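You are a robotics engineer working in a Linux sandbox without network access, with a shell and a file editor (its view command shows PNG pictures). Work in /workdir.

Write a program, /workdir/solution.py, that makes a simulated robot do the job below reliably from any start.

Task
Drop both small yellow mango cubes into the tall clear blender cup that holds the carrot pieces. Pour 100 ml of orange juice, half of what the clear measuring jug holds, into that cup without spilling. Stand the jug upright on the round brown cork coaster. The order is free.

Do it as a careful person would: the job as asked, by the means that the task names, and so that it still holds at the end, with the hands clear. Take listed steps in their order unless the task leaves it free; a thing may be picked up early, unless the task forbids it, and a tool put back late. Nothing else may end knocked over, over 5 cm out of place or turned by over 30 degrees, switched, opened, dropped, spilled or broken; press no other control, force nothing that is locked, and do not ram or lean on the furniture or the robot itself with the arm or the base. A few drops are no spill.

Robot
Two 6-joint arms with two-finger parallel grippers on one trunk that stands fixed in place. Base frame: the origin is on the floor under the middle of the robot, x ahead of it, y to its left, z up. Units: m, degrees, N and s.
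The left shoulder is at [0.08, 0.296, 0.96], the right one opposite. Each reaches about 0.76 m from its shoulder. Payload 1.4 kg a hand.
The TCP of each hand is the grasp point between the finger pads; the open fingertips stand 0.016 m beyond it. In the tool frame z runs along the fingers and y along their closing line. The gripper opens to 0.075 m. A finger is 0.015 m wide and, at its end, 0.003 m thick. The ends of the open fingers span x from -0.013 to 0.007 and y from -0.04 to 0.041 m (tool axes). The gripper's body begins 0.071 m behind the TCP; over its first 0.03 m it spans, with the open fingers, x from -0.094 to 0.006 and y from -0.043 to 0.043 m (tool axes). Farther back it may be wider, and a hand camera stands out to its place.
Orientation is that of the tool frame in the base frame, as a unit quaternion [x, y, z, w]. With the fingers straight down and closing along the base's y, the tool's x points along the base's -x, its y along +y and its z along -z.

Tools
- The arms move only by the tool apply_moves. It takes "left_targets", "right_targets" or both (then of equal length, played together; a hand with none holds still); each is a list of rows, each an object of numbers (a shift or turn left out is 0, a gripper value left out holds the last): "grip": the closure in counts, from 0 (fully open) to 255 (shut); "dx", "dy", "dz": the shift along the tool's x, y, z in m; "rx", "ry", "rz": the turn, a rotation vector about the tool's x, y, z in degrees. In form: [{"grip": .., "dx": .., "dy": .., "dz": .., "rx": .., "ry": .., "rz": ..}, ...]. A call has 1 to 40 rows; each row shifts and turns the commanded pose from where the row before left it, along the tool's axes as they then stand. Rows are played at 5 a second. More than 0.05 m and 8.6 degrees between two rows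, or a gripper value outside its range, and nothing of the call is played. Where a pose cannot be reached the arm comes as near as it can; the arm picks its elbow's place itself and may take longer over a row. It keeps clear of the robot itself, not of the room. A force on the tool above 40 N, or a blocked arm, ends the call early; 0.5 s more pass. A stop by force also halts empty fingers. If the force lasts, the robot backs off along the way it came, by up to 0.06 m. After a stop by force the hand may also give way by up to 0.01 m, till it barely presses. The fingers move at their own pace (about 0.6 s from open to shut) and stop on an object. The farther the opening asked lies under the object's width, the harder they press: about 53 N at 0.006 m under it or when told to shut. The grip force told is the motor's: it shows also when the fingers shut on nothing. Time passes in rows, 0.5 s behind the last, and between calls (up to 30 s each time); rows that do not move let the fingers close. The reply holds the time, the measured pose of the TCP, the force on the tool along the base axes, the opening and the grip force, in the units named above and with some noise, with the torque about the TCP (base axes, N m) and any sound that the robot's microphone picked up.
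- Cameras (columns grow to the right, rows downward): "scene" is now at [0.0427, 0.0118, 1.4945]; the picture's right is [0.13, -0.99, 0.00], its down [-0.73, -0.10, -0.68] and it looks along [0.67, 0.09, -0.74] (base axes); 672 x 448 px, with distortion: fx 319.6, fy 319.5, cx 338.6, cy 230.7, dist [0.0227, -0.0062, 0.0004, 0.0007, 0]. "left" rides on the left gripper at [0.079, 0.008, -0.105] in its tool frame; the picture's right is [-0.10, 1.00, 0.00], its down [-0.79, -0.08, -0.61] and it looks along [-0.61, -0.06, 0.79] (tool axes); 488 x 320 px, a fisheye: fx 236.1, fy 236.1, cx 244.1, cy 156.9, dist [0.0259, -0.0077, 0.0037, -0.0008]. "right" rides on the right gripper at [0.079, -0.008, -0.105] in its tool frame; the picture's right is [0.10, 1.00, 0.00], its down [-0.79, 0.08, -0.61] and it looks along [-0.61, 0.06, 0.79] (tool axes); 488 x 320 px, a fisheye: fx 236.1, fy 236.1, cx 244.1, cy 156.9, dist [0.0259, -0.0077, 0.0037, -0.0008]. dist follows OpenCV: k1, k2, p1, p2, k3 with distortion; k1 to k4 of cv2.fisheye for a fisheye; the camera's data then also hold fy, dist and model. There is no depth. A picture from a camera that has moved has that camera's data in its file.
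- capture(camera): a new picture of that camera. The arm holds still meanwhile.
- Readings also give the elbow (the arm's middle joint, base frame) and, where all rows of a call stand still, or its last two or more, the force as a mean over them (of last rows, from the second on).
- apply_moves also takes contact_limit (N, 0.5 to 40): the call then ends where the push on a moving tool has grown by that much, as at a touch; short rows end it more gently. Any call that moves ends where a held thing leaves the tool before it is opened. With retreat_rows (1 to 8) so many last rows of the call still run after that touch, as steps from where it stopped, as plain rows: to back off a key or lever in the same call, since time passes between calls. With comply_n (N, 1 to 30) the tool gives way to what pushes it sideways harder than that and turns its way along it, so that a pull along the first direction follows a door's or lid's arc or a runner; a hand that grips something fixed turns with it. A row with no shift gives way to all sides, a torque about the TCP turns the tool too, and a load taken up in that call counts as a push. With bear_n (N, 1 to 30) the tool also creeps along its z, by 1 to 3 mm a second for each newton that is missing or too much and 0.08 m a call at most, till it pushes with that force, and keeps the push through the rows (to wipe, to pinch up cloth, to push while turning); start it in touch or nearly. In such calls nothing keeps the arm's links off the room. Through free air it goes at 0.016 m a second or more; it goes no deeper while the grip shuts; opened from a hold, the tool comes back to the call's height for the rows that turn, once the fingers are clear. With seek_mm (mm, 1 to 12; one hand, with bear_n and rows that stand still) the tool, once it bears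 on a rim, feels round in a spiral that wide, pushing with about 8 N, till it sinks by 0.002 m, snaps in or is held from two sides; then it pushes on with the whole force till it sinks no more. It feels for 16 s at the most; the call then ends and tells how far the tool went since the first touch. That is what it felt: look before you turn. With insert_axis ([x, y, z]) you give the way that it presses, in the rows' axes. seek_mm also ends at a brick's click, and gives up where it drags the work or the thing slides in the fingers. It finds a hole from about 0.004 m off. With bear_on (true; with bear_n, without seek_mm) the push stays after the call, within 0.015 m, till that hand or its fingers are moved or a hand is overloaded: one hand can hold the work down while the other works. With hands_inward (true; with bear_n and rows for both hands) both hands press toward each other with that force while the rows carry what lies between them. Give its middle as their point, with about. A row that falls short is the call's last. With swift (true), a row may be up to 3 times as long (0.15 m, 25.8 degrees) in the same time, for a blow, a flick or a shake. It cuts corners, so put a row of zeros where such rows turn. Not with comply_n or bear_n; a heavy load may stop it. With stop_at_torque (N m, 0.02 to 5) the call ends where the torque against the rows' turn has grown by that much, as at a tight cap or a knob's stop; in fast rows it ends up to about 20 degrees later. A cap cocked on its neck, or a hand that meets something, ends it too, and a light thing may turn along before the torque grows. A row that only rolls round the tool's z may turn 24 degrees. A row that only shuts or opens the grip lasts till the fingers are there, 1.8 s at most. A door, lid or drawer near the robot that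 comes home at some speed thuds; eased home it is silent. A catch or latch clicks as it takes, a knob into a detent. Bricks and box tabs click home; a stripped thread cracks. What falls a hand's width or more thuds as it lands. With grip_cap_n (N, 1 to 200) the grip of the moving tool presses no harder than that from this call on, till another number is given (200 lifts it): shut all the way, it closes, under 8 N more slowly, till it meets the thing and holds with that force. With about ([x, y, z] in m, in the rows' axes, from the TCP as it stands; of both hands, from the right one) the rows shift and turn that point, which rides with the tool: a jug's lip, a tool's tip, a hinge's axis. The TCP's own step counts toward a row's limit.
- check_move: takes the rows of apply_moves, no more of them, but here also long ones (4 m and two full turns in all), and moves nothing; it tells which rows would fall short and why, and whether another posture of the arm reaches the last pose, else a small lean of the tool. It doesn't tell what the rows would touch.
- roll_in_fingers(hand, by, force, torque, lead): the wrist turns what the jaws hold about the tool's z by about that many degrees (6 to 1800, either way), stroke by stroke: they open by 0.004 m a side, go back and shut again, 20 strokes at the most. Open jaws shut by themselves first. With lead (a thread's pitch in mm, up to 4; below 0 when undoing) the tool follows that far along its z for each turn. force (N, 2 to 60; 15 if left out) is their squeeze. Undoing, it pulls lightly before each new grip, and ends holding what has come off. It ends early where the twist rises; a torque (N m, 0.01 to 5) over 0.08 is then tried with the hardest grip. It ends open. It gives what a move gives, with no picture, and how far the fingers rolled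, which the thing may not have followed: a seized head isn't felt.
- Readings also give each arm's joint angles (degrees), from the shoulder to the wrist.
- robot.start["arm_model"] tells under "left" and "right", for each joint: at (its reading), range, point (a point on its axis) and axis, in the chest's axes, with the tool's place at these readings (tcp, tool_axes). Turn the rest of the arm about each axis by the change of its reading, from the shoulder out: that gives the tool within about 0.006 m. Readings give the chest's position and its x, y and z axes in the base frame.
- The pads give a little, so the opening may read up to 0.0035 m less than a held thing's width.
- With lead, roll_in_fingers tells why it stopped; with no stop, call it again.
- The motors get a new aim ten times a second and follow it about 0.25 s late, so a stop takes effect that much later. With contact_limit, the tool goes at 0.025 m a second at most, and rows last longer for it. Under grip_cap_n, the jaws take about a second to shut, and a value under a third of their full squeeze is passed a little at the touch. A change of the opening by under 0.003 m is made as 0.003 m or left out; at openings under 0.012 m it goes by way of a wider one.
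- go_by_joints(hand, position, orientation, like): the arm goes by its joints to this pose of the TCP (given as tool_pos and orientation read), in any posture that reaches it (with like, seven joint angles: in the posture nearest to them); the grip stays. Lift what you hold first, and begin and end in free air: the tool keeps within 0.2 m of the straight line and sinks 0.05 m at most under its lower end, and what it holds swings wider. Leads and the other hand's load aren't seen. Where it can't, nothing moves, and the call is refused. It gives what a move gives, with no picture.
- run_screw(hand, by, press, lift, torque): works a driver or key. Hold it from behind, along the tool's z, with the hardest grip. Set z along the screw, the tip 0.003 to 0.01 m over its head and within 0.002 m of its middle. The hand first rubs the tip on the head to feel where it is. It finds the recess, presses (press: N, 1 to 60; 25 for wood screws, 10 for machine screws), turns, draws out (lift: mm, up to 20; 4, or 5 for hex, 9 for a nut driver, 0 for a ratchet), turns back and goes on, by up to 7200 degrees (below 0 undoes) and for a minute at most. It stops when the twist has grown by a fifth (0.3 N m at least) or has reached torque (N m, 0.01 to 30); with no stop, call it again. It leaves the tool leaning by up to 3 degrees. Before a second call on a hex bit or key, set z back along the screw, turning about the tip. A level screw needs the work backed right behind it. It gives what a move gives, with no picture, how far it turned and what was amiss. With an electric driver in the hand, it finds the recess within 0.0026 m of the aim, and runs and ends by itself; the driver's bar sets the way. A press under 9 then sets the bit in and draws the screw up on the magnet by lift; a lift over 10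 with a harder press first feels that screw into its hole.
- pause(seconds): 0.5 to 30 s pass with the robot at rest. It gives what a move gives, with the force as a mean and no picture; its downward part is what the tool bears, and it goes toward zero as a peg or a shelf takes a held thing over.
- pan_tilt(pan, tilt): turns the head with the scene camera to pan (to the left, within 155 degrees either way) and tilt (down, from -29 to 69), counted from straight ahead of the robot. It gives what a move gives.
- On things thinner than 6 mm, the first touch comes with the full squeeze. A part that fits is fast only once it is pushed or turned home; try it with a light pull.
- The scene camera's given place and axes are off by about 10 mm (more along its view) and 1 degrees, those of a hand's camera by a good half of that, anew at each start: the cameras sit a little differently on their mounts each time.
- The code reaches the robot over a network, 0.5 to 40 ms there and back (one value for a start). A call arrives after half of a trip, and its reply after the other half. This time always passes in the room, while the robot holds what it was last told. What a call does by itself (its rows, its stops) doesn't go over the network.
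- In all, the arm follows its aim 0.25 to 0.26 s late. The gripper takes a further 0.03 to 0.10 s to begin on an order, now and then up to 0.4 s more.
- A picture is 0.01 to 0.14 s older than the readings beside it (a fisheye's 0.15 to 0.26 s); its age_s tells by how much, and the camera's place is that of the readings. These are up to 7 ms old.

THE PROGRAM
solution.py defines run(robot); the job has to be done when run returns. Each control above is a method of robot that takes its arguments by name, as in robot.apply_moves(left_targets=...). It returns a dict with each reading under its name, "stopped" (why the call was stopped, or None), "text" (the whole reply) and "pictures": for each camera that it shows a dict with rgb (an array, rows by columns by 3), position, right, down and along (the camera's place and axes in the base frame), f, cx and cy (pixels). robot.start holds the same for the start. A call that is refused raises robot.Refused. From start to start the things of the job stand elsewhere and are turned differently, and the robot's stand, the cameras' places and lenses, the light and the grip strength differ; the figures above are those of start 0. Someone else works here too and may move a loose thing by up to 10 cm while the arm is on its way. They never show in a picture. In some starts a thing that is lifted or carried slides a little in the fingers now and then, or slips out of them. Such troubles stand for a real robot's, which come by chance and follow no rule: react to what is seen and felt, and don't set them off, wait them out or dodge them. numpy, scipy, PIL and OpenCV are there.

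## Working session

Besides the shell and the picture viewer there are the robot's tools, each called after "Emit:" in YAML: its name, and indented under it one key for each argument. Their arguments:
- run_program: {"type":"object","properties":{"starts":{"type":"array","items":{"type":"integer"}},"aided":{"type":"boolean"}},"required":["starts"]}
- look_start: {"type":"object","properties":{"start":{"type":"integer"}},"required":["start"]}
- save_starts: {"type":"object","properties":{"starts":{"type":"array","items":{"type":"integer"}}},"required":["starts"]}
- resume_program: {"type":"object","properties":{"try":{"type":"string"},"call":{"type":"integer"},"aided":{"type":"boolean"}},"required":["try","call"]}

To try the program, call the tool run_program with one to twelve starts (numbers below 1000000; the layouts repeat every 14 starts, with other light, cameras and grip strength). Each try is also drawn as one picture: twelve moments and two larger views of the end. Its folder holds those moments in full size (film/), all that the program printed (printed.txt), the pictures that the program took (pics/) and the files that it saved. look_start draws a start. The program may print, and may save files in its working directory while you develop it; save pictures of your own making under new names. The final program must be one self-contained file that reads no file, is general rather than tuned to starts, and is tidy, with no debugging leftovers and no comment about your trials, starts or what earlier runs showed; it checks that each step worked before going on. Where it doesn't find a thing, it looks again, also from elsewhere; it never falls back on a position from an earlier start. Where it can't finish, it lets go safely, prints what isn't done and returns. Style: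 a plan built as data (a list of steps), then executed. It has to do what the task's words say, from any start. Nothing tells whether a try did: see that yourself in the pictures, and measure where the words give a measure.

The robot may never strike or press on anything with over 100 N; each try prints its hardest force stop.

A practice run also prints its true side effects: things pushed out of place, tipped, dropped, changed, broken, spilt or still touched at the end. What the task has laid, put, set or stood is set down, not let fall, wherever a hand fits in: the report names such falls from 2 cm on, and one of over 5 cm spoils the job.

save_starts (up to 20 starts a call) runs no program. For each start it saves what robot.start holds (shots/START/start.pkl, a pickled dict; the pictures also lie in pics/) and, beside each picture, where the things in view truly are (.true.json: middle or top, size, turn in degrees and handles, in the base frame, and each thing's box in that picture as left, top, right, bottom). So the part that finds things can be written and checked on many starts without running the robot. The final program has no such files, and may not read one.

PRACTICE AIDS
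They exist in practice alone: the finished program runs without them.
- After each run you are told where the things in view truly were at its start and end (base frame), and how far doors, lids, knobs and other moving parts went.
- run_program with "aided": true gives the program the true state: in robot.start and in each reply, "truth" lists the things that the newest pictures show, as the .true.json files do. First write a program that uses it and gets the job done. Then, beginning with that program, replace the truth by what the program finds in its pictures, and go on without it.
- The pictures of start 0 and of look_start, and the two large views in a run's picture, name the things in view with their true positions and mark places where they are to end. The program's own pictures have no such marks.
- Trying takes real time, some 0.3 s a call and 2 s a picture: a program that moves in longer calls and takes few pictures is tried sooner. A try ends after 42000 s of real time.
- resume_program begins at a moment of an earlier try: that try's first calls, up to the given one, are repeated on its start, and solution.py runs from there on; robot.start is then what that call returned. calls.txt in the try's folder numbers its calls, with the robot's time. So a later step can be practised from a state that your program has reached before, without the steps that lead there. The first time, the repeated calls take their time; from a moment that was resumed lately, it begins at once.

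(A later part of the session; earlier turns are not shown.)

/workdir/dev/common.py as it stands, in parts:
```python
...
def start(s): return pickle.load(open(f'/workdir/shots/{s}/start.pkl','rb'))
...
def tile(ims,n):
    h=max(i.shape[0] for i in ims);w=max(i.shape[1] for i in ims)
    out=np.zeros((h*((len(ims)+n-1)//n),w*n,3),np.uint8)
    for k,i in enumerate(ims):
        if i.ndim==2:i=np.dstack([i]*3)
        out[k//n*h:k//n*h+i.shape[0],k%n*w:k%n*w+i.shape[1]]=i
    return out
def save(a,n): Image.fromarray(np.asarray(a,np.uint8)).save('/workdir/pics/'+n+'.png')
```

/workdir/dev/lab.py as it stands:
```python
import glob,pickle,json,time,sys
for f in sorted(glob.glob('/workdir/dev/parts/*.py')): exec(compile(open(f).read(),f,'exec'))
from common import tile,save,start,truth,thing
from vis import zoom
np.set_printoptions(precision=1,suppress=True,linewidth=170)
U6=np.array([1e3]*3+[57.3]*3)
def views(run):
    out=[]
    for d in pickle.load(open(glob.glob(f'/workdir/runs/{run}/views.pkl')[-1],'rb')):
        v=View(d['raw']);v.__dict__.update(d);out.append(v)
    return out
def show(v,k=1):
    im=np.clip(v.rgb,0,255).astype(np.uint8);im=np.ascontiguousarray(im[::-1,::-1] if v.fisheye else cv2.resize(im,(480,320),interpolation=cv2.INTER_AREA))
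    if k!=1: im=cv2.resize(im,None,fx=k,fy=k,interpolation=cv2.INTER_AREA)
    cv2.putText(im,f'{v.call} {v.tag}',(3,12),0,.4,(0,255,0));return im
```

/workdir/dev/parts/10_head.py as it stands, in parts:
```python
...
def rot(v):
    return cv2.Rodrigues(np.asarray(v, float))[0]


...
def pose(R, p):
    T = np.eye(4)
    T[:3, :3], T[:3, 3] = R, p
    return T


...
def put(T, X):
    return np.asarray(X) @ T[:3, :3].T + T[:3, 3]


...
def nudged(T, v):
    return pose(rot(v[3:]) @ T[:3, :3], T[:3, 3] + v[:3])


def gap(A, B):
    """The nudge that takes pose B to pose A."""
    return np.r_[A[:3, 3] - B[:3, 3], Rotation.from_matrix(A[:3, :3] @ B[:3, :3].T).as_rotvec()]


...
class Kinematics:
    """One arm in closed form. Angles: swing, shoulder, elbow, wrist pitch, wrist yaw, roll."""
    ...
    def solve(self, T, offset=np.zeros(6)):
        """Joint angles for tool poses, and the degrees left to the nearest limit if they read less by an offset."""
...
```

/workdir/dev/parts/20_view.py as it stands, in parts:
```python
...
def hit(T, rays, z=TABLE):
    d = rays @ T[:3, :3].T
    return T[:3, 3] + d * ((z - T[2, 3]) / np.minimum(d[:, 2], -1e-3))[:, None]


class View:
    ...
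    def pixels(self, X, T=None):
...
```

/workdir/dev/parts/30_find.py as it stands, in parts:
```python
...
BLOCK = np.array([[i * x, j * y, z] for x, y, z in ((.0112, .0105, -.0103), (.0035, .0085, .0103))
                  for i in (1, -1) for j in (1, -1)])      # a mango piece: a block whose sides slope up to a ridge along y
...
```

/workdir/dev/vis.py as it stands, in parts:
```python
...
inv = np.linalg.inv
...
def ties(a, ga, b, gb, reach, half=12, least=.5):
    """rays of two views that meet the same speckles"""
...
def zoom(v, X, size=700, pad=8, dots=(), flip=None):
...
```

Emit:
run_program:
  starts: [0,3,7,13]
  aided: true

```text
start 0: the program ran to its end; ended at 108 s after 71 calls; force stops 0; side effects: none; picture: runs/006_start0/film.png
truly, at the start (base frame, m): mango piece middle [0.627, -0.159, 0.933], turned 178.0 degrees; blender cup middle [0.53, -0.001, 0.995], turned -90.0 degrees; mango piece middle [0.593, -0.296, 0.932], turned 89.0 degrees; measuring jug middle [0.436, 0.229, 0.972], turned 75.0 degrees; coaster middle [0.411, -0.034, 0.903], turned 107.0 degrees; carrot piece middle [0.521, 0.004, 0.938], turned -39.0 degrees; carrot piece middle [0.523, -0.007, 0.961], turned -5.0 degrees; carrot piece middle [0.523, -0.014, 0.985], turned 64.0 degrees; carrot piece middle [0.548, 0.01, 0.964], turned 22.0 degrees; carrot piece middle [0.522, -0.001, 0.915], turned 5.0 degrees; carrot piece middle [0.544, 0.003, 0.914], turned 5.0 degrees; top island utensil unit drawer middle [0.552, 0.33, 0.78], slid to 0.0 (shut 0.0, open 0.475); carrot piece middle [0.542, -0.016, 0.941], turned 12.0 degrees
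truly, at the end (base frame, m): mango piece middle [0.627, -0.159, 0.933], turned 178.0 degrees; blender cup middle [0.53, -0.001, 0.995], turned -90.0 degrees; mango piece middle [0.525, 0.024, 0.972], turned 136.0 degrees; measuring jug middle [0.436, 0.229, 0.972], turned 75.0 degrees; coaster middle [0.411, -0.034, 0.903], turned 107.0 degrees
truly, parts that move: top island utensil unit drawer slides from 0 (shut) to 475 (open) mm: 0 at the start, 0 to 0 on the way, 0 at the end
the mango cube is not where it seemed to be
the mango cube is not where it seemed to be
the mango cube is not where it seemed to be
the mango cube is not where it seemed to be

start 3: the program ran to its end; ended at 105 s after 67 calls; force stops 0; side effects: none; picture: runs/006_start3/film.png
truly, at the start (base frame, m): mango piece middle [0.603, -0.217, 0.933], turned 136.0 degrees; blender cup middle [0.53, -0.051, 0.995], turned -90.0 degrees; mango piece middle [0.614, -0.34, 0.932], turned 119.0 degrees; measuring jug middle [0.428, 0.115, 0.972], turned -114.0 degrees; coaster middle [0.5, -0.231, 0.903], turned 102.0 degrees; top island utensil unit drawer middle [0.552, 0.28, 0.78], slid to 0.0 (shut 0.0, open 0.475); carrot piece middle [0.521, -0.046, 0.938], turned -39.0 degrees; carrot piece middle [0.548, -0.04, 0.964], turned 22.0 degrees; carrot piece middle [0.523, -0.057, 0.961], turned -5.0 degrees; carrot piece middle [0.523, -0.064, 0.985], turned 64.0 degrees; carrot piece middle [0.522, -0.051, 0.915], turned 5.0 degrees; mango middle [0.729, 0.302, 0.926], turned -21.0 degrees; carrot piece middle [0.544, -0.047, 0.914], turned 5.0 degrees; carrot piece middle [0.542, -0.066, 0.941], turned 12.0 degrees
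truly, at the end (base frame, m): mango piece middle [0.528, -0.026, 0.974], turned -117.0 degrees; blender cup middle [0.53, -0.051, 0.995], turned -90.0 degrees; mango piece middle [0.614, -0.34, 0.932], turned 119.0 degrees; measuring jug middle [0.428, 0.115, 0.972], turned -114.0 degrees; coaster middle [0.5, -0.231, 0.903], turned 102.0 degrees
truly, parts that move: top island utensil unit drawer slides from 0 (shut) to 475 (open) mm: 0 at the start, 0 to 0 on the way, 0 at the end
the mango cube is not where it seemed to be
the mango cube is not where it seemed to be
the mango cube is not where it seemed to be
the mango cube is not where it seemed to be

start 7: the program ran to its end; ended at 117 s after 74 calls; force stops 0; side effects: none; picture: runs/006_start7/film.png
truly, at the start (base frame, m): mango piece middle [0.623, 0.08, 0.933], turned 131.0 degrees; blender cup middle [0.53, 0.199, 0.995], turned -90.0 degrees; mango piece middle [0.665, -0.081, 0.932], turned 164.0 degrees; measuring jug middle [0.574, 0.391, 0.972], turned -7.0 degrees; coaster middle [0.406, 0.144, 0.903], turned 118.0 degrees; carrot piece middle [0.523, 0.186, 0.985], turned 64.0 degrees; carrot piece middle [0.523, 0.193, 0.961], turned -5.0 degrees; carrot piece middle [0.521, 0.204, 0.938], turned -39.0 degrees; carrot piece middle [0.522, 0.199, 0.915], turned 5.0 degrees; carrot piece middle [0.548, 0.21, 0.964], turned 22.0 degrees; carrot piece middle [0.542, 0.184, 0.941], turned 12.0 degrees; carrot piece middle [0.544, 0.203, 0.914], turned 5.0 degrees; top island storage unit drawer middle [0.552, -0.57, 0.78], slid to 0.0 (shut 0.0, open 0.475); top island utensil unit drawer middle [0.552, 0.53, 0.78], slid to 0.0 (shut 0.0, open 0.475)
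truly, at the end (base frame, m): mango piece middle [0.532, 0.223, 0.974], turned -9.0 degrees; blender cup middle [0.53, 0.199, 0.995], turned -90.0 degrees; mango piece middle [0.665, -0.081, 0.932], turned 164.0 degrees; measuring jug middle [0.574, 0.391, 0.972], turned -7.0 degrees; coaster middle [0.406, 0.144, 0.903], turned 118.0 degrees; carrot piece middle [0.523, 0.186, 0.985], turned 64.0 degrees; carrot piece middle [0.521, 0.204, 0.938], turned -39.0 degrees; carrot piece middle [0.523, 0.193, 0.961], turned -5.0 degrees; carrot piece middle [0.548, 0.21, 0.964], turned 22.0 degrees; carrot piece middle [0.522, 0.199, 0.915], turned 5.0 degrees; carrot piece middle [0.542, 0.184, 0.941], turned 12.0 degrees
truly, parts that move: top island storage unit drawer slides from 0 (shut) to 475 (open) mm: 0 at the start, 0 to 0 on the way, 0 at the end; top island utensil unit drawer slides from 0 (shut) to 475 (open) mm: 0 at the start, 0 to 0 on the way, 0 at the end
the mango cube is not where it seemed to be
the mango cube is not where it seemed to be
the mango cube is not where it seemed to be
the mango cube is not where it seemed to be

start 13: the program ran to its end; ended at 163 s after 112 calls; force stops 0; side effects: none; picture: runs/006_start13/film.png
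truly, at the start (base frame, m): mango piece middle [0.673, -0.261, 0.933], turned -83.0 degrees; blender cup middle [0.58, -0.001, 0.995], turned -90.0 degrees; mango piece middle [0.734, -0.292, 0.932], turned 176.0 degrees; measuring jug middle [0.562, 0.225, 0.972], turned 79.0 degrees; coaster middle [0.521, -0.199, 0.903], turned -78.0 degrees; top island utensil unit drawer middle [0.602, 0.33, 0.78], slid to 0.0 (shut 0.0, open 0.475); second island utensil unit drawer middle [0.602, 0.33, 0.636], slid to 0.0 (shut 0.0, open 0.475); right island crockery cupboard door middle [0.404, -0.369, 0.511], turned to 0.0 degrees (shut 0.0, open 108.0); carrot piece middle [0.571, 0.004, 0.938], turned -39.0 degrees; carrot piece middle [0.572, -0.001, 0.915], turned 5.0 degrees; carrot piece middle [0.573, -0.007, 0.961], turned -5.0 degrees; carrot piece middle [0.573, -0.014, 0.985], turned 64.0 degrees; carrot piece middle [0.592, -0.016, 0.941], turned 12.0 degrees; carrot piece middle [0.594, 0.003, 0.914], turned 5.0 degrees; carrot piece middle [0.598, 0.01, 0.964], turned 22.0 degrees
truly, at the end (base frame, m): mango piece middle [0.582, 0.006, 0.992], turned -20.0 degrees; blender cup middle [0.58, -0.001, 0.995], turned -90.0 degrees; mango piece middle [0.58, 0.028, 0.972], turned 103.0 degrees; measuring jug middle [0.562, 0.225, 0.972], turned 79.0 degrees; coaster middle [0.521, -0.199, 0.903], turned -78.0 degrees
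truly, parts that move: top island utensil unit drawer slides from 0 (shut) to 475 (open) mm: 0 at the start, 0 to 0 on the way, 0 at the end; second island utensil unit drawer slides from 0 (shut) to 475 (open) mm: 0 at the start, 0 to 0 on the way, 0 at the end; right island crockery cupboard door turns from 0 (shut) to 108 (open) degrees: 0 at the start, 0 to 0 on the way, 0 at the end
the fingers did not get the mango cube
the fingers did not get the mango cube
```

```bash
cd /workdir/runs; for s in 0 3 7; do echo == $s; head -22 006_start$s/out.txt | grep -v "pick_cube"; done; cat 006_start13/out.txt
```

```text
== 0
#12 calibrate [ 6.3 -6.4 11.   0.1 -1.2 -0.7] [-0.   8.  -0.8  1.8  0.6  2.4] [-3.5  3.8  0.  -4.3 -0.2  2.1]
#13 survey  cup [523.9   3.9] juice [430.6 218.8  33. ] coaster [410.4 -28.6] cubes [ 586.8 -289.1] [ 623.2 -152.7]
#13 cube_grasp right heading 0 pitch 62 tip z 924.0
#16 fit_block  [ 591.5 -290.   930.8] yaw 85 tilt 0 miss 0.32 TRUE [ 593. -296.  932.] 89.0 0
#16 cube_grasp right heading -5 pitch 62 tip z 924.0
#18 fit_block  [ 591. -290.  931.] yaw 85 tilt 0 miss 0.42 TRUE [ 593. -296.  932.] 89.0 0
#18 cube_grasp right heading -5 pitch 62 tip z 924.0
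#20 fit_block  [ 590.2 -290.2  931.6] yaw 85 tilt 0 miss 0.41 TRUE [ 593. -296.  932.] 89.0 0
#20 cube_grasp right heading -5 pitch 62 tip z 924.0
#33 grip right 0 3 -> 0.0205 6.3 [-0.7 -0.2 -2.3 -0.1  0.2  0.2]
#37 check_cup  True [523.    3.8] [0.61, 0.19] [-1.8 -3.6]
#44 survey  cup [524.1   4.1] juice [430.6 218.8  33. ] coaster [410.4 -28.7] cubes [ 622.8 -153. ]
#44 cube_grasp right heading 15 pitch 54 tip z 924.0
#47 fit_block  [ 623.8 -154.   934. ] yaw 160 tilt 0 miss 0.35 TRUE [ 627. -159.  933.] 178.0 0
#47 cube_grasp right heading -20 pitch 50 tip z 924.0
TROUBLE the mango cube is not where it seemed to be
#51 survey  cup [523.1   4. ] juice [430.6 218.8  33. ] coaster [410.5 -28.6] cubes [ 623.2 -152.8]
#51 cube_grasp right heading 15 pitch 54 tip z 924.0
#53 fit_block  [ 624.6 -153.7  933.2] yaw 160 tilt 0 miss 0.38 TRUE [ 627. -159.  933.] 178.0 0
#53 cube_grasp right heading -20 pitch 50 tip z 924.0
TROUBLE the mango cube is not where it seemed to be
#57 survey  cup [523.9   4.2] juice [430.6 218.8  33. ] coaster [410.4 -28.6] cubes [ 623.2 -152.8]
== 3
#12 calibrate [-0.6 -5.1  6.6  0.2 -0.  -0.3] [-3.  -7.4 -1.8 -3.   1.  -0.9] [ 3.7  3.9 -1.7  4.   0.1 -1.6]
#13 survey  cup [521.2 -50. ] juice [428.6 127.2  33.5] coaster [ 497.7 -233.2] cubes [ 600.6 -218.3] [ 611.3 -342.8] [464. 142.]
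#13 cube_grasp right heading 10 pitch 62 tip z 924.0
#16 fit_block  [ 603.  -218.8  932.3] yaw 135 tilt 0 miss 0.30 TRUE [ 603. -217.  933.] 136.0 0
#16 cube_grasp right heading -35 pitch 58 tip z 924.0
#18 fit_block  [ 603.7 -218.5  931.3] yaw 140 tilt 0 miss 0.47 TRUE [ 603. -217.  933.] 136.0 0
#18 cube_grasp right heading -35 pitch 58 tip z 924.0
#20 fit_block  [ 603.8 -218.5  931.2] yaw 140 tilt 0 miss 0.46 TRUE [ 603. -217.  933.] 136.0 0
#20 cube_grasp right heading -30 pitch 60 tip z 924.0
#30 grip right 0 3 -> 0.0198 3.6 [-1.9  0.8  5.6  0.2  0.1  0.2]
#34 check_cup  True [524.6 -50.5] [0.56, 0.25] [7.  3.3]
#42 survey  cup [522.5 -51. ] juice [428.6 127.2  33.5] coaster [ 497.6 -233. ] cubes [ 611.3 -342.8] [465.7 139.1]
#42 cube_grasp right heading -5 pitch 62 tip z 924.0
#45 place  right 320 [ 1.1 -5.4  3.   0.2 -0.3 -0.3]
#45 fit_block  [ 614.1 -343.2  932.2] yaw 120 tilt 0 miss 0.33 TRUE [ 614. -340.  932.] 119.0 0
#45 cube_grasp right heading -60 pitch 50 tip z 924.0
TROUBLE the mango cube is not where it seemed to be
#49 survey  cup [524.2 -50.9] juice [428.6 127.2  33.5] coaster [ 497.7 -233.1] cubes [ 611.3 -343. ] [464.8 140.7]
#49 cube_grasp right heading -5 pitch 62 tip z 924.0
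#51 fit_block  [ 613.8 -343.3  932.3] yaw 120 tilt 0 miss 0.30 TRUE [ 614. -340.  932.] 119.0 0
#51 cube_grasp right heading -60 pitch 50 tip z 924.0
TROUBLE the mango cube is not where it seemed to be
== 7
#12 calibrate [-3.4  0.9  1.2 -1.  -0.7  1.3] [ 2.6 -0.9  0.4 -0.1 -0.5 -1.1] [ 2.4 -5.2  4.2  1.3 -4.3 -1.4]
#13 survey  cup [527.2 197.8] juice [559.9 394.   33. ] coaster [407.1 144.1] cubes [623.8  80.3] [665.2 -80.3]
#13 cube_grasp left heading 0 pitch 50 tip z 924.0
#16 fit_block  [623.8  80.8 935. ] yaw 120 tilt 0 miss 0.30 TRUE [623.  80. 933.] 131.0 0
#16 cube_grasp left heading 30 pitch 38 tip z 924.0
#18 fit_block  [625.4  81.1 932.8] yaw 135 tilt 0 miss 0.35 TRUE [623.  80. 933.] 131.0 0
#18 cube_grasp left heading -15 pitch 52 tip z 924.0
#20 fit_block  [624.3  80.5 934.6] yaw 130 tilt 0 miss 0.58 TRUE [623.  80. 933.] 131.0 0
#20 cube_grasp left heading 30 pitch 38 tip z 924.0
#27 place  left False 
#30 grip left 0 3 -> 0.0212 6.4 [-2.3  1.5  0.1  0.   0.3 -0. ]
#34 check_cup  True [532.9 200.4] [0.8, 0.2] [4.3 0.5]
  #37 None ['heard: thud']
#41 survey  cup [527.  197.3] juice [559.9 394.   33. ] coaster [407.2 144. ] cubes [665.2 -80.4]
#41 cube_grasp right heading 20 pitch 40 tip z 924.0
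#44 fit_block  [669.7 -79.6 930.1] yaw 170 tilt 0 miss 0.34 TRUE [665. -81. 932.] 164.0 0
#44 cube_grasp right heading 0 pitch 38 tip z 924.0
#46 fit_block  [669.  -80.1 931.4] yaw 150 tilt 0 miss 0.37 TRUE [665. -81. 932.] 164.0 0
#46 cube_grasp right heading -10 pitch 36 tip z 924.0
TROUBLE the mango cube is not where it seemed to be
#50 survey  cup [527.  197.9] juice [559.9 394.   33. ] coaster [407.3 144.1] cubes [665.3 -80.4]
#50 cube_grasp right heading 20 pitch 42 tip z 924.0
#12 calibrate [14.4 -5.8  1.2 -0.1 -1.1  0.6] [-2.3 -2.  -3.9 -0.8  2.2  0.2] [-7.7 -0.6 -0.1 -1.2  0.3  0.5]
#13 survey  cup [573.    3.5] juice [554.7 216.   33.7] coaster [ 517.6 -196.2] cubes [ 730.3 -288.4] [ 667.3 -256.5]
#13 cube_grasp right heading 0 pitch 36 tip z 924.0
#16 place  right 246 [ 1.3 -1.2  8.2  0.1  0.1 -0.3]
#16 fit_block  [ 734.5 -289.6  930.7] yaw 165 tilt 0 miss 0.25 TRUE [ 734. -292.  932.] 176.0 0
#16 cube_grasp right heading -15 pitch 34 tip z 924.0
#18 fit_block  [ 737.3 -289.4  929. ] yaw 170 tilt 0 miss 0.38 TRUE [ 734. -292.  932.] 176.0 0
#18 cube_grasp right heading -5 pitch 36 tip z 924.0
#20 fit_block  [ 735.8 -288.9  930. ] yaw 165 tilt 0 miss 0.35 TRUE [ 734. -292.  932.] 176.0 0
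#20 cube_grasp right heading -15 pitch 34 tip z 924.0
#26 place  right False 
#28 grip right 0 3 -> 0.0211 6.7 [-0.4  0.5  0.5  0.2 -0.  -0. ]
#32 check_cup  True [574.5   3.5] [0.64, 0.21] [4.3 1.8]
#42 survey  cup [573.    3.6] juice [554.7 216.   33.7] coaster [ 517.6 -196.1] cubes [ 667.9 -256.7]
#42 cube_grasp right heading 5 pitch 50 tip z 924.0
#45 place  right 247 [-0.3 -7.2  1.3  0.3 -0.2 -0.5]
#45 fit_block  [ 674.1 -258.6  928.7] yaw 100 tilt 0 miss 0.48 TRUE [ 673. -261.  933.] 97.0 0
#45 cube_grasp right heading 10 pitch 48 tip z 924.0
#47 fit_block  [ 670.9 -258.2  931.4] yaw 80 tilt 0 miss 0.53 TRUE [ 673. -261.  933.] 97.0 0
#47 cube_grasp right heading -10 pitch 48 tip z 924.0
#49 fit_block  [ 673.9 -258.7  929.3] yaw 105 tilt 0 miss 0.53 TRUE [ 673. -261.  933.] 97.0 0
#49 cube_grasp right heading 15 pitch 48 tip z 924.0
#62 grip right 0 3 -> 0 13.5 [-6.9 -6.5 -0.6 -0.5  1.6 -1. ]
TROUBLE the fingers did not get the mango cube
#65 survey  cup [572.9   3.5] juice [554.7 216.   33.7] coaster [ 517.5 -196.2] cubes [ 680.3 -259.8]
#65 cube_grasp right heading 5 pitch 46 tip z 924.0
#68 fit_block  [ 685.2 -261.6  929.8] yaw 120 tilt 0 miss 0.42 TRUE [ 686. -264.  933.] 107.0 0
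#68 cube_grasp right heading 30 pitch 42 tip z 924.0
#70 fit_block  [ 680.7 -262.3  934.7] yaw 105 tilt 0 miss 0.96 TRUE [ 686. -264.  933.] 107.0 0
#70 cube_grasp right heading 15 pitch 46 tip z 924.0
#72 fit_block  [ 677.6 -263.5  937.2] yaw 115 tilt 0 miss 1.01 TRUE [ 686. -264.  933.] 107.0 0
#72 cube_grasp right heading 25 pitch 44 tip z 929.2
#81 grip right 0 3 -> 0 28.8 [ 0.5 -0.7 -2.2  0.3  0.2  0.2]
TROUBLE the fingers did not get the mango cube
#84 survey  cup [573.2   3.5] juice [554.7 216.   33.7] coaster [ 517.5 -196.2] cubes [ 695.6 -259.9]
#84 cube_grasp right heading 5 pitch 44 tip z 924.0
#87 fit_block  [ 701.2 -261.6  929.7] yaw 165 tilt 0 miss 0.41 TRUE [ 702. -264.  933.] 84.0 0
#87 cube_grasp right heading -15 pitch 40 tip z 924.0
#89 fit_block  [ 701.6 -260.6  930.1] yaw 80 tilt 0 miss 0.50 TRUE [ 702. -264.  933.] 84.0 0
#89 cube_grasp right heading -10 pitch 42 tip z 924.0
#91 fit_block  [ 700.8 -260.7  930.7] yaw 80 tilt 0 miss 0.41 TRUE [ 702. -264.  933.] 84.0 0
#91 cube_grasp right heading -10 pitch 42 tip z 924.0
#100 grip right 0 3 -> 0.0211 11.6 [ 0.6 -1.2  0.3  0.   0.  -0.5]
#104 check_cup  True [574.3   3.3] [0.6, 0.23] [4.3 2.2]
  #108 None ['heard: thud']
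#112 survey  cup [573.1   3.4] juice [554.7 216.   33.7] coaster [ 517.5 -196.2] cubes
```

```bash
cd /workdir/dev; cat >> lab.py <<'E'
def calls(run): return pickle.load(open(glob.glob(f'/workdir/runs/{run}/calls.pkl')[-1],'rb'))
BOX=np.array(list(itertools.product((-1,1),repeat=3)))
def edges(B): return np.concatenate([np.linspace(B[i],B[j],8) for i in range(8) for j in range(i) if bin(i^j).count('1')==1])
E
cat > t.py <<'E'
from lab import *
ims=[]
for s,cs in (0,(47,49)),(3,(45,47)),(7,(44,46,48)),(13,(45,47,49,55,56,57,68,70,72,87,89,91)):
    for v in views(f'006_start{s}'):
        if hasattr(v,'block'): B=v.block
        if v.call in cs: ims.append(zoom(v,BOX*.024+B[:3,3],300,2,[edges(put(B,BLOCK))]));cv2.putText(ims[-1],f'{s} {v.call}',(3,12),0,.5,(0,255,0))
save(tile(ims,6),'z')
for c in calls('006_start13')[48:63]: print(c['n'],c['clock'],c['at'][-3:],np.array(c.get('right_tool_pos',0))*1e3,c.get('right_force'),c.get('right_joint angles'))
print(calls('006_start13')[107]['text'],calls('006_start13')[107].keys())
E
python t.py
```

```text
Traceback (most recent call last):
  File "/workdir/dev/t.py", line 8, in <module>
    for c in calls('006_start13')[48:63]: print(c['n'],c['clock'],c['at'][-3:],np.array(c.get('right_tool_pos',0))*1e3,c.get('right_force'),c.get('right_joint angles'))
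                                                       ~^^^^^^^^^
KeyError: 'clock'
```

View /workdir/pics/z.png

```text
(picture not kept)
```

```bash
cd /workdir/dev; cat > t.py <<'E'
from lab import *
C=calls('006_start13')
for c in C[47:63]+C[72:82]+C[91:101]:
    if 'clock' in c: print(c['n'],c['clock'],c['at'][-3],np.array(c['right_tool_pos'])*1e3,c['right_force'],c['right_joint angles'],c['right_opening'],c['right_finger_force'],[(o['centre'],o['yaw']) for o in c['truth'] if 'mango p' in o['name'] and o['size'][0]>.0235])
print(C[107]['text'],C[107].keys())
E
python t.py
```

```text
48 66.7 travel [ 653.8 -262.4  977.8] [-12.8, -1.1, -4.1] [5.2, 51.5, 0.0, 37.7, 50.0, 99.0, 12.0] 0.0558 0.0 [([0.673, -0.261, 0.933], -83.0)]
50 68.9 pick_cube [ 660.2 -263.4  964.6] [-3.5, 0.8, 0.8] [1.4, 54.4, 0.0, 35.3, 50.0, 79.9, -9.2] 0.0558 0.0 [([0.673, -0.261, 0.933], -83.0)]
51 70.4 settle [ 668.4 -263.   945.8] [0.8, 0.9, 2.5] [1.4, 55.3, 0.0, 38.3, 45.5, 79.9, -9.1] 0.0558 0.1 [([0.673, -0.261, 0.933], -83.0)]
52 71.6 settle [ 670.1 -262.4  935.6] [-10.7, 0.4, -0.6] [1.4, 56.3, 0.0, 38.6, 44.6, 79.8, -9.4] 0.0558 0.2 [([0.673, -0.261, 0.933], -83.0)]
53 72.7 settle [ 670.2 -262.8  935.9] [1.5, 0.3, 1.8] [1.3, 56.2, 0.0, 38.7, 44.5, 79.7, -9.4] 0.0558 0.1 [([0.673, -0.261, 0.933], -83.0)]
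54 73.8 settle [ 671.1 -262.9  935.4] [-2.4, -0.2, 1.2] [1.3, 56.0, 0.0, 39.4, 43.8, 79.6, -9.4] 0.0558 0.5 [([0.673, -0.261, 0.933], -83.0)]
55 75.0 settle [ 670.5 -263.4  936. ] [1.0, 0.0, 1.0] [1.3, 56.5, 0.0, 38.0, 45.1, 79.6, -9.5] 0.0558 0.1 [([0.673, -0.261, 0.933], -83.0)]
57 76.4 settle [ 670.5 -263.9  936. ] [5.3, 1.8, 3.3] [1.2, 56.4, 0.0, 38.3, 44.8, 79.4, -9.7] 0.0558 0.0 [([0.673, -0.261, 0.933], -83.0)]
58 77.5 settle [ 670.1 -264.8  935.8] [7.1, 0.9, 2.8] [1.0, 55.8, 0.0, 39.5, 43.9, 79.2, -9.9] 0.0558 0.1 [([0.673, -0.261, 0.933], -83.0)]
59 78.7 settle [ 670.  -266.6  935.6] [-2.5, 0.5, -0.8] [0.9, 55.5, 0.0, 40.3, 43.4, 79.2, -9.9] 0.0558 0.1 [([0.673, -0.261, 0.933], -83.0)]
60 79.8 settle [ 669.2 -267.5  935.6] [2.3, 0.6, 0.6] [0.8, 55.1, 0.0, 40.9, 43.3, 79.2, -9.9] 0.0558 0.5 [([0.673, -0.261, 0.933], -83.0)]
61 81.0 settle [ 665.2 -270.   935.7] [-9.8, 0.3, -2.9] [0.8, 55.0, 0.0, 40.5, 44.6, 80.0, -9.6] 0.0558 0.2 [([0.673, -0.261, 0.933], -83.0)]
62 85.2 pick_cube [ 661.2 -274.2  936.1] [-0.7, 0.6, 1.7] [0.5, 54.9, 0.0, 40.2, 46.0, 80.4, -9.5] 0.0 13.5 [([0.686, -0.264, 0.933], -73.0)]
63 87.2 pick_cube [ 641.1 -280.1  974. ] [-8.9, 1.3, -5.2] [-0.1, 52.8, 0.0, 34.5, 55.8, 80.2, -9.9] 0.0 13.6 [([0.686, -0.264, 0.933], -73.0)]
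73 104.1 pick_cube [ 665.  -272.3  972.7] [-1.9, 0.3, -0.5] [-1.4, 52.2, 0.0, 39.5, 45.6, 70.6, -18.3] 0.0562 0.1 [([0.686, -0.264, 0.933], -73.0)]
74 105.6 settle [ 671.8 -270.6  950.3] [-2.1, -0.5, 1.1] [-1.2, 53.4, 0.0, 42.7, 41.1, 70.6, -18.3] 0.0562 0.0 [([0.686, -0.264, 0.933], -73.0)]
75 106.7 settle [ 671.9 -271.1  939.2] [-4.6, 0.7, 0.2] [-1.3, 54.0, 0.0, 43.7, 40.2, 70.4, -18.2] 0.0562 0.1 [([0.686, -0.264, 0.933], -73.0)]
77 108.1 settle [ 671.7 -271.9  937.7] [-0.1, 0.4, 1.6] [-1.4, 53.9, 0.0, 44.2, 39.8, 70.3, -18.3] 0.0562 0.2 [([0.686, -0.264, 0.933], -73.0)]
78 109.3 settle [ 672.  -273.   937.7] [-4.0, 0.8, -0.9] [-1.5, 54.0, 0.0, 44.1, 39.9, 70.2, -18.3] 0.0562 0.0 [([0.686, -0.264, 0.933], -73.0)]
79 110.4 settle [ 670.7 -274.5  937.7] [-6.6, 1.2, -1.1] [-1.9, 54.0, 0.0, 44.0, 40.3, 69.5, -18.5] 0.0562 0.0 [([0.686, -0.264, 0.933], -73.0)]
80 111.5 settle [ 671.7 -274.6  939.9] [-1.2, 0.3, 0.7] [-1.9, 54.2, 0.0, 43.3, 40.6, 69.5, -18.5] 0.0562 0.0 [([0.686, -0.264, 0.933], -73.0)]
81 115.9 pick_cube [ 672.  -274.6  937.7] [1.2, 0.1, 0.3] [-1.9, 54.4, 0.0, 43.4, 40.4, 69.5, -18.5] 0.0 28.8 [([0.702, -0.264, 0.933], -96.0)]
82 117.8 pick_cube [ 655.4 -281.8  983.9] [2.6, 0.1, -1.0] [-2.7, 51.8, 0.0, 37.1, 50.1, 69.1, -19.0] 0.0 29.0 [([0.702, -0.264, 0.933], -96.0)]
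92 134.1 pick_cube [ 686.  -262.7  963.6] [3.1, 1.4, 2.0] [5.4, 54.7, 0.0, 38.3, 40.6, 100.4, 11.4] 0.0558 0.1 [([0.702, -0.264, 0.933], -96.0)]
93 135.8 settle [ 693.9 -264.7  943.3] [7.5, 1.0, 2.1] [5.0, 56.0, 0.0, 40.8, 36.2, 99.9, 11.1] 0.0558 0.0 [([0.702, -0.264, 0.933], -96.0)]
94 137.0 settle [ 694.1 -265.1  934.3] [-11.0, -1.0, -1.7] [5.0, 56.3, 0.0, 42.1, 35.0, 99.8, 10.5] 0.0558 0.0 [([0.702, -0.264, 0.933], -96.0)]
95 138.1 settle [ 695.2 -266.5  933.9] [-8.0, -0.1, -1.3] [4.8, 56.8, 0.0, 41.2, 35.4, 99.8, 10.5] 0.0558 0.1 [([0.702, -0.264, 0.933], -96.0)]
97 139.5 settle [ 695.5 -266.5  933.9] [-7.4, -0.8, -1.0] [4.9, 56.9, 0.0, 40.9, 35.6, 99.9, 10.7] 0.0558 0.0 [([0.702, -0.264, 0.933], -96.0)]
98 140.6 settle [ 696.  -266.6  934. ] [-9.4, -0.2, -0.9] [4.9, 57.1, 0.0, 40.7, 35.7, 99.9, 10.7] 0.0558 0.1 [([0.702, -0.264, 0.933], -96.0)]
99 141.8 settle [ 695.7 -266.6  934.1] [-7.4, -0.3, -1.0] [4.9, 57.8, 0.0, 39.1, 37.0, 99.9, 10.8] 0.0558 0.0 [([0.702, -0.264, 0.933], -96.0)]
100 144.9 pick_cube [ 695.4 -267.8  934.1] [1.7, 0.5, 1.8] [4.9, 57.7, 0.0, 39.3, 36.9, 100.5, 11.2] 0.0211 11.6 [([0.702, -0.266, 0.934], -95.0)]
101 146.8 pick_cube [ 675.7 -267.   973.5] [9.3, 0.8, 0.8] [5.1, 54.0, 0.0, 36.3, 45.1, 100.5, 11.3] 0.0211 7.1 [([0.682, -0.267, 0.972], -95.0)]
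clock: 156.1
left_tool_pos: [0.2443, 0.4779, 1.1124]
left_orientation: [0.086, 0.95, -0.008, 0.3]
left_force: [-0.5, -0.4, -0.1]
left_mean force: [0.07, -0.3, -0.11]
left_wrist_torque: [0.03, 0.0, 0.05]
left_opening: 0.0749
left_finger_force: 0.1
left_joint angles: [-55.5, -9.2, 0.0, 83.6, 87.6, 59.5, -61.0]
left_elbow: [0.048, 0.2819, 1.221]
right_tool_pos: [0.5771, -0.0048, 1.111]
right_orientation: [-0.223, 0.816, 0.153, 0.511]
right_force: [3.6, 0.8, 0.2]
right_mean force: [3.41, 1.77, 0.95]
right_wrist_torque: [-0.03, 0.01, -0.03]
right_opening: 0.0503
right_finger_force: 0.2
right_joint angles: [29.0, 30.6, 0.0, 57.7, 27.3, 87.3, 0.1]
right_elbow: [0.195, -0.225, 1.187]
right joints allow a turn about the tool's z of: [120.0, -120.0]
chest position: [-0.0001, -0.0001, 0.96]
chest axes: [[1.0, 0.0, 0.0], [0.0, 1.0, 0.0], [0.0, 0.0, 1.0]]
head pan, tilt: [0.0, 47.9]
heard: thud dict_keys(['stopped', 'text', 'clock', 'left_tool_pos', 'left_orientation', 'left_force', 'left_mean force', 'left_wrist_torque', 'left_opening', 'left_finger_force', 'left_joint angles', 'left_elbow', 'right_tool_pos', 'right_orientation', 'right_force', 'right_mean force', 'right_wrist_torque', 'right_opening', 'right_finger_force', 'right_joint angles', 'right_elbow', "right joints allow a turn about the tool's z of", 'chest position', 'chest axes', 'head pan, tilt', 'heard', 'truth', 'n', 'name', 'kw', 'at'])
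```

```bash
cd /workdir/dev; cat >> lab.py <<'E'
def commands(run,s,side):
    st=start(s);k=Kinematics(st,side);T=pose(Rotation.from_quat(st[side+'_orientation']).as_matrix(),st[side+'_tool_pos']);out=[]
    for c in calls(run):
        rows=c['kw'].get(side+'_targets')
        if rows:
            Q=[]
            for r in rows:
                d=np.array([r.get(n,0) for n in ('dx','dy','dz','rx','ry','rz')]);T=T@pose(rot(np.radians(d[3:])),d[:3]);Q.append(k.solve(T)[0])
            M=pose(Rotation.from_quat(c[side+'_orientation']).as_matrix(),c[side+'_tool_pos'])
            out.append((c,np.degrees(Q),np.degrees(k.solve(M)[0]),T,M))
    return out
E
cat > t.py <<'E'
from lab import *
np.set_printoptions(precision=2,floatmode='fixed',sign=' ')
O=commands('006_start13',13,'right');p=O[0]
for o in O[1:]:
    c=o[0]
    if 19<c['n']<29 or 47<c['n']<63 or 90<c['n']<110: print(c['n'],c['at'][-3][:4],'dcmd',o[1][-1]-p[1][-1],'lag',o[1][-1]-o[2],(gap(o[4],o[3])*U6)[:3])
    p=o
E
python t.py
```

```text
21 pick dcmd [  2.08  -0.83   5.48  -5.49 -10.08   6.87] lag [ 0.26 -0.29  1.66 -1.17 -0.48  0.42] [ 0.53 -1.92  5.18]
22 sett dcmd [-0.26  2.53  1.12 -3.69  0.22 -0.16] lag [ 0.03  0.25  0.99 -1.35 -0.33  0.25] [-1.27  0.28  6.04]
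23 sett dcmd [ 0.03  0.20  0.79 -1.08 -0.26  0.20] lag [-0.02  0.55 -0.05 -0.11 -0.03  0.18] [-0.20  0.20  5.59]
24 sett dcmd [-0.04  0.28 -0.67  0.78  0.18 -0.02] lag [-0.01  0.86 -0.81  0.74  0.11  0.19] [ 0.38 -0.32  5.98]
25 sett dcmd [ 0.00  0.30 -0.75  0.84  0.15  0.01] lag [-0.02  1.02 -1.15  1.06  0.19  0.25] [ 0.50 -0.43  6.31]
27 sett dcmd [ 0.00 -0.00  0.00 -0.00  0.00  0.00] lag [-0.02  1.02 -1.15  1.06  0.19  0.25] [ 0.50 -0.43  6.31]
28 pick dcmd [ 0.00  0.00  0.00  0.00  0.00  0.00] lag [-0.03  0.94 -0.78  0.51  0.01  0.00] [-0.10  0.27  6.41]
48 trav dcmd [  3.70   5.06  -4.38  -0.13 -15.89  17.90] lag [ 0.10  0.72 -0.54  0.27 -0.08  0.24] [-0.56 -1.01  4.34]
50 pick dcmd [ -4.27   2.69  -2.14  -0.43  19.54 -21.97] lag [-0.28  0.55 -0.30 -0.08  0.29 -0.48] [-1.28  2.42  3.43]
51 sett dcmd [ 0.20  1.30  3.59 -4.91 -0.13  0.15] lag [-0.12  0.93  0.36 -0.55  0.26 -0.38] [-0.71  0.78 10.63]
52 sett dcmd [-0.10  0.74  0.29 -0.44  0.21 -0.30] lag [-0.24  0.86  0.00  0.08  0.33 -0.49] [ 0.57  2.02  8.96]
53 sett dcmd [-0.12  0.10 -0.23  0.41  0.10 -0.15] lag [-0.27  0.91 -0.10  0.41  0.21 -0.50] [ 1.47  2.72  9.59]
54 sett dcmd [-0.05  0.06 -0.12  0.35 -0.07 -0.04] lag [-0.30  1.29 -1.11  1.69  0.10 -0.56] [ 3.26  3.40  9.66]
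55 sett dcmd [-0.03  0.31 -0.83  1.10 -0.11 -0.05] lag [-0.30  0.82 -0.07  1.19  0.01 -0.54] [  4.31   3.60  10.39]
57 sett dcmd [-0.40 -0.98  1.63 -0.88  0.14 -0.19] lag [-0.60 -0.16  1.53  0.32 -0.11 -0.47] [ 5.24  7.10  8.88]
58 sett dcmd [-0.24 -1.09  1.94 -0.88 -0.19  0.06] lag [-0.70 -0.34  1.52  0.79 -0.56 -0.27] [ 6.85  9.29  8.18]
59 sett dcmd [-0.13 -0.36  0.38  0.20 -0.40  0.18] lag [-0.67 -0.35  1.16  1.51 -0.89 -0.17] [ 8.41  9.86  7.27]
60 sett dcmd [-0.01 -0.09 -0.21  0.62 -0.34  0.12] lag [-0.62 -0.03  0.19  2.48 -1.15  0.03] [ 9.14  9.91  6.37]
61 sett dcmd [ 0.04  0.24 -0.82  0.89 -0.28  0.18] lag [-0.51  0.20 -0.04  1.74 -0.72 -0.14] [ 6.04  7.66  5.57]
62 pick dcmd [ 0.00  0.00  0.00  0.00  0.00  0.00] lag [-0.22  0.49 -0.04  0.57 -0.35 -0.17] [ 2.04  3.46  5.97]
92 pick dcmd [-0.62 -0.37  3.26 -3.00  0.77 -0.61] lag [-0.35  0.32  0.05 -0.13  0.57 -0.76] [-0.43  2.67  3.63]
93 sett dcmd [-0.23  1.88  2.46 -4.36  0.17 -0.16] lag [-0.18  0.83  0.17 -0.30  0.05 -0.42] [-0.28  2.15  9.32]
94 sett dcmd [-0.14  0.66  0.13 -0.24  0.04 -0.33] lag [-0.34  0.97 -0.48  0.26  0.17 -0.26] [-0.20  3.47  7.78]
95 sett dcmd [-0.16  0.24 -0.49  0.40  0.11  0.06] lag [-0.35  0.94 -0.62  0.70  0.23 -0.19] [ 0.85  3.47  7.64]
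97 sett dcmd [ 0.14  0.40 -0.72  0.38 -0.55  0.35] lag [-0.26  1.21 -1.12  0.99 -0.09 -0.04] [ 0.54  3.21  7.81]
98 sett dcmd [ 0.03  0.25 -0.61  0.66 -0.19  0.19] lag [-0.21  1.22 -1.26  1.41 -0.28  0.15] [ 1.64  3.17  7.97]
99 sett dcmd [ 0.05  0.06 -0.23  0.47 -0.20  0.19] lag [-0.14  0.49  0.33  0.35 -0.56  0.30] [ 2.32  3.15  8.19]
100 pick dcmd [ 0.00  0.00  0.00  0.00  0.00  0.00] lag [-0.16  0.76 -0.24  0.69  0.06 -0.21] [ 2.02  1.95  8.19]
101 pick dcmd [ 0.58 -4.43 -4.45  8.96 -0.42  0.41] lag [ 0.21 -0.16 -1.35  1.30 -0.43  0.22] [ 1.45 -1.00 -7.65]
102 trav dcmd [ 23.90 -19.10   8.91  -9.07  12.96 -11.42] lag [ 0.20  1.57 -2.25  1.37  0.39 -0.21] [-1.07 -4.08  3.70]
105 sett dcmd [ -0.27  -4.10  13.89 -10.00   0.66   0.06] lag [ 0.03 -0.93  0.39 -0.29  0.25 -0.17] [ 2.34  0.33 -7.41]
106 sett dcmd [ 0.02 -0.74  0.31 -0.23  0.20 -0.14] lag [ 0.08 -1.00 -0.01 -0.20  0.22 -0.09] [  2.58  -0.17 -10.81]
107 sett dcmd [ 0.05 -0.20 -0.26  0.03  0.02  0.04] lag [ 0.03 -0.81 -0.25  0.12  0.22 -0.09] [ 2.35  0.28 -9.64]
108 drop dcmd [ 0.00  0.00  0.00  0.00  0.00  0.00] lag [ 0.04 -0.81 -0.20  0.07  0.21 -0.08] [ 2.35  0.18 -9.44]
109 drop dcmd [  0.09   3.61 -13.11   9.50  -0.08   0.04] lag [ 0.06  1.04 -1.40  1.11  0.13 -0.01] [-0.80 -1.64  3.78]
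```

```bash
cd /workdir/dev; cat > t.py <<'E'
from lab import *
np.set_printoptions(precision=1,floatmode='fixed',sign=' ')
O=commands('006_start3',3,'right');p=O[0]
for o in O[1:]:
    c=o[0]
    if 19<c['n']<32: print(c['n'],c['at'][-3][:4],'dcmd',o[1][-1]-p[1][-1],'lag',o[1][-1]-o[2],o[4][:3,3]*1e3)
    p=o
V=views('006_start13');M=V[8];ims=[]
for v in V[9:]:
    if v.fisheye and v.ties:
        X=hit(M.T,v.ties[1])
        def mis(x):
            d=put(inv(nudged(v.T,x)),X);far=norm(d,axis=1)[:,None];return ((d-v.ties[0]*far)/(.0004+.001*far)).ravel()
        J=np.array([(mis(d)-mis(0*d))/1e-5 for d in 1e-5*np.eye(6)]).T
        print(v.call,len(X),'rms %.2f'%np.std(mis(np.zeros(6))),'sd',np.sqrt(np.diag(inv(J.T@J)))*U6*3,'off',gap(v.T@inv(v.mount),v.read)*U6)
        if v.call in (45,49,56,68,70,72,91,96):
            im=show(v)
            for p in v.pixels(X): cv2.circle(im,(487-int(p[0]),319-int(p[1])),1,(0,255,0),-1)
            ims.append(im)
save(tile(ims,4),'z')
E
python t.py
```

```text
21 pick dcmd [-1.7 -0.4  3.7 -4.3  3.9 -5.7] lag [-0.3 -0.7  0.5 -0.4  0.5 -0.6] [ 594.1 -207.1  967.2]
22 sett dcmd [-0.8  1.3  3.5 -4.2  1.0 -0.5] lag [-0.4  0.2  0.8 -0.7  0.2 -0.2] [ 600.9 -210.0  950.2]
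23 sett dcmd [-0.3  0.1  0.6 -0.6  0.1 -0.1] lag [-0.4  0.4  0.2 -0.1  0.3 -0.4] [ 602.2 -212.4  945.3]
25 sett dcmd [ 0.2 -0.8  1.0 -0.3 -0.1  0.1] lag [-0.2 -0.3  1.0 -0.4  0.2 -0.2] [ 602.0 -212.3  945.3]
26 sett dcmd [ 0.1 -0.4  0.3  0.1  0.1 -0.1] lag [-0.2 -0.2  0.4  0.3  0.3 -0.3] [ 601.5 -211.8  945.6]
27 sett dcmd [ 0.0  0.0 -0.5  0.6  0.1 -0.0] lag [-0.1 -0.1 -0.2  1.0  0.3 -0.1] [ 601.0 -212.0  945.5]
28 sett dcmd [ 0.0  0.1 -0.5  0.6 -0.0  0.2] lag [-0.2 -0.1 -0.3  0.6  0.3  0.1] [ 598.6 -212.3  945.8]
29 sett dcmd [-0.0  0.0 -0.2 -0.1  0.0  0.2] lag [-0.2 -0.3 -0.0  0.2  0.2  0.1] [ 598.6 -211.9  945.9]
30 pick dcmd [ 0.0  0.0  0.0  0.0  0.0  0.0] lag [-0.2  0.1  0.7 -0.5  0.1  0.1] [ 598.0 -210.9  952.8]
31 pick dcmd [ 2.3 -4.2 -4.4  6.9 -2.8  1.4] lag [ 0.1 -0.9  0.2 -0.3 -0.5  0.4] [ 579.5 -203.0  995.8]
16 246 rms 0.33 sd [ 0.5  0.7  0.9  0.1  0.2  0.1] off [-3.6  3.9  5.0 -1.1 -0.5 -0.5]
18 241 rms 0.24 sd [ 0.9  0.7  0.9  0.1  0.2  0.1] off [-3.0  4.0  5.7 -1.0 -0.6 -0.5]
20 154 rms 0.27 sd [ 1.1  0.8  1.1  0.2  0.3  0.2] off [-3.1  6.8  4.8 -1.1 -0.5 -0.4]
31 134 rms 0.26 sd [ 2.5  1.9  2.8  0.3  0.2  0.2] off [-4.0  7.7  5.6 -0.8 -1.3 -0.8]
40 147 rms 0.30 sd [ 2.4  2.1  3.1  0.3  0.2  0.2] off [-5.2 11.4  4.6 -0.7 -1.4 -0.5]
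45 247 rms 0.29 sd [ 0.4  0.6  0.6  0.1  0.1  0.1] off [-2.7  2.7  4.5 -1.3 -0.9 -0.3]
47 335 rms 0.30 sd [ 0.3  0.5  0.5  0.0  0.1  0.1] off [-1.4  6.2  3.5 -1.3 -0.9 -0.1]
49 323 rms 0.26 sd [ 0.4  0.6  0.6  0.1  0.1  0.1] off [-2.7  3.5  4.8 -1.3 -0.9 -0.2]
56 81 rms 0.25 sd [ 0.6  1.2  0.8  0.3  0.4  0.2] off [-1.0  7.4  2.6 -1.3 -0.9  0.0]
68 412 rms 0.29 sd [ 0.3  0.5  0.5  0.0  0.1  0.0] off [-1.9  2.9  5.4 -1.2 -1.0 -0.3]
70 131 rms 0.27 sd [ 0.8  0.8  0.6  0.1  0.2  0.1] off [-1.9  6.4  2.3 -1.3 -0.7 -0.3]
72 170 rms 0.38 sd [ 0.5  0.6  0.6  0.1  0.2  0.1] off [-2.4  3.9  4.3 -1.2 -1.0 -0.3]
76 76 rms 0.16 sd [ 0.6  0.8  0.8  0.2  0.3  0.2] off [-1.1  7.0  4.1 -1.5 -1.0 -0.2]
87 336 rms 0.31 sd [ 0.4  0.6  0.7  0.0  0.2  0.1] off [-2.3  4.0  4.4 -1.2 -0.8 -0.4]
89 298 rms 0.24 sd [ 0.5  0.7  0.7  0.1  0.2  0.1] off [-2.7  3.6  5.8 -1.1 -0.7 -0.2]
91 207 rms 0.21 sd [ 0.5  0.9  0.8  0.1  0.2  0.1] off [-2.0  7.6  4.5 -1.2 -0.8 -0.5]
96 56 rms 0.17 sd [ 1.6  3.0  2.1  0.6  0.5  0.4] off [-2.4  7.3  4.6 -1.1 -0.8 -0.0]
103 135 rms 0.28 sd [ 2.4  1.9  2.8  0.3  0.2  0.2] off [-3.2  8.2  4.3 -0.7 -1.2 -0.7]
110 397 rms 0.27 sd [ 1.7  1.4  2.0  0.2  0.1  0.2] off [-3.5  9.3  4.7 -0.8 -1.3 -0.7]
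```

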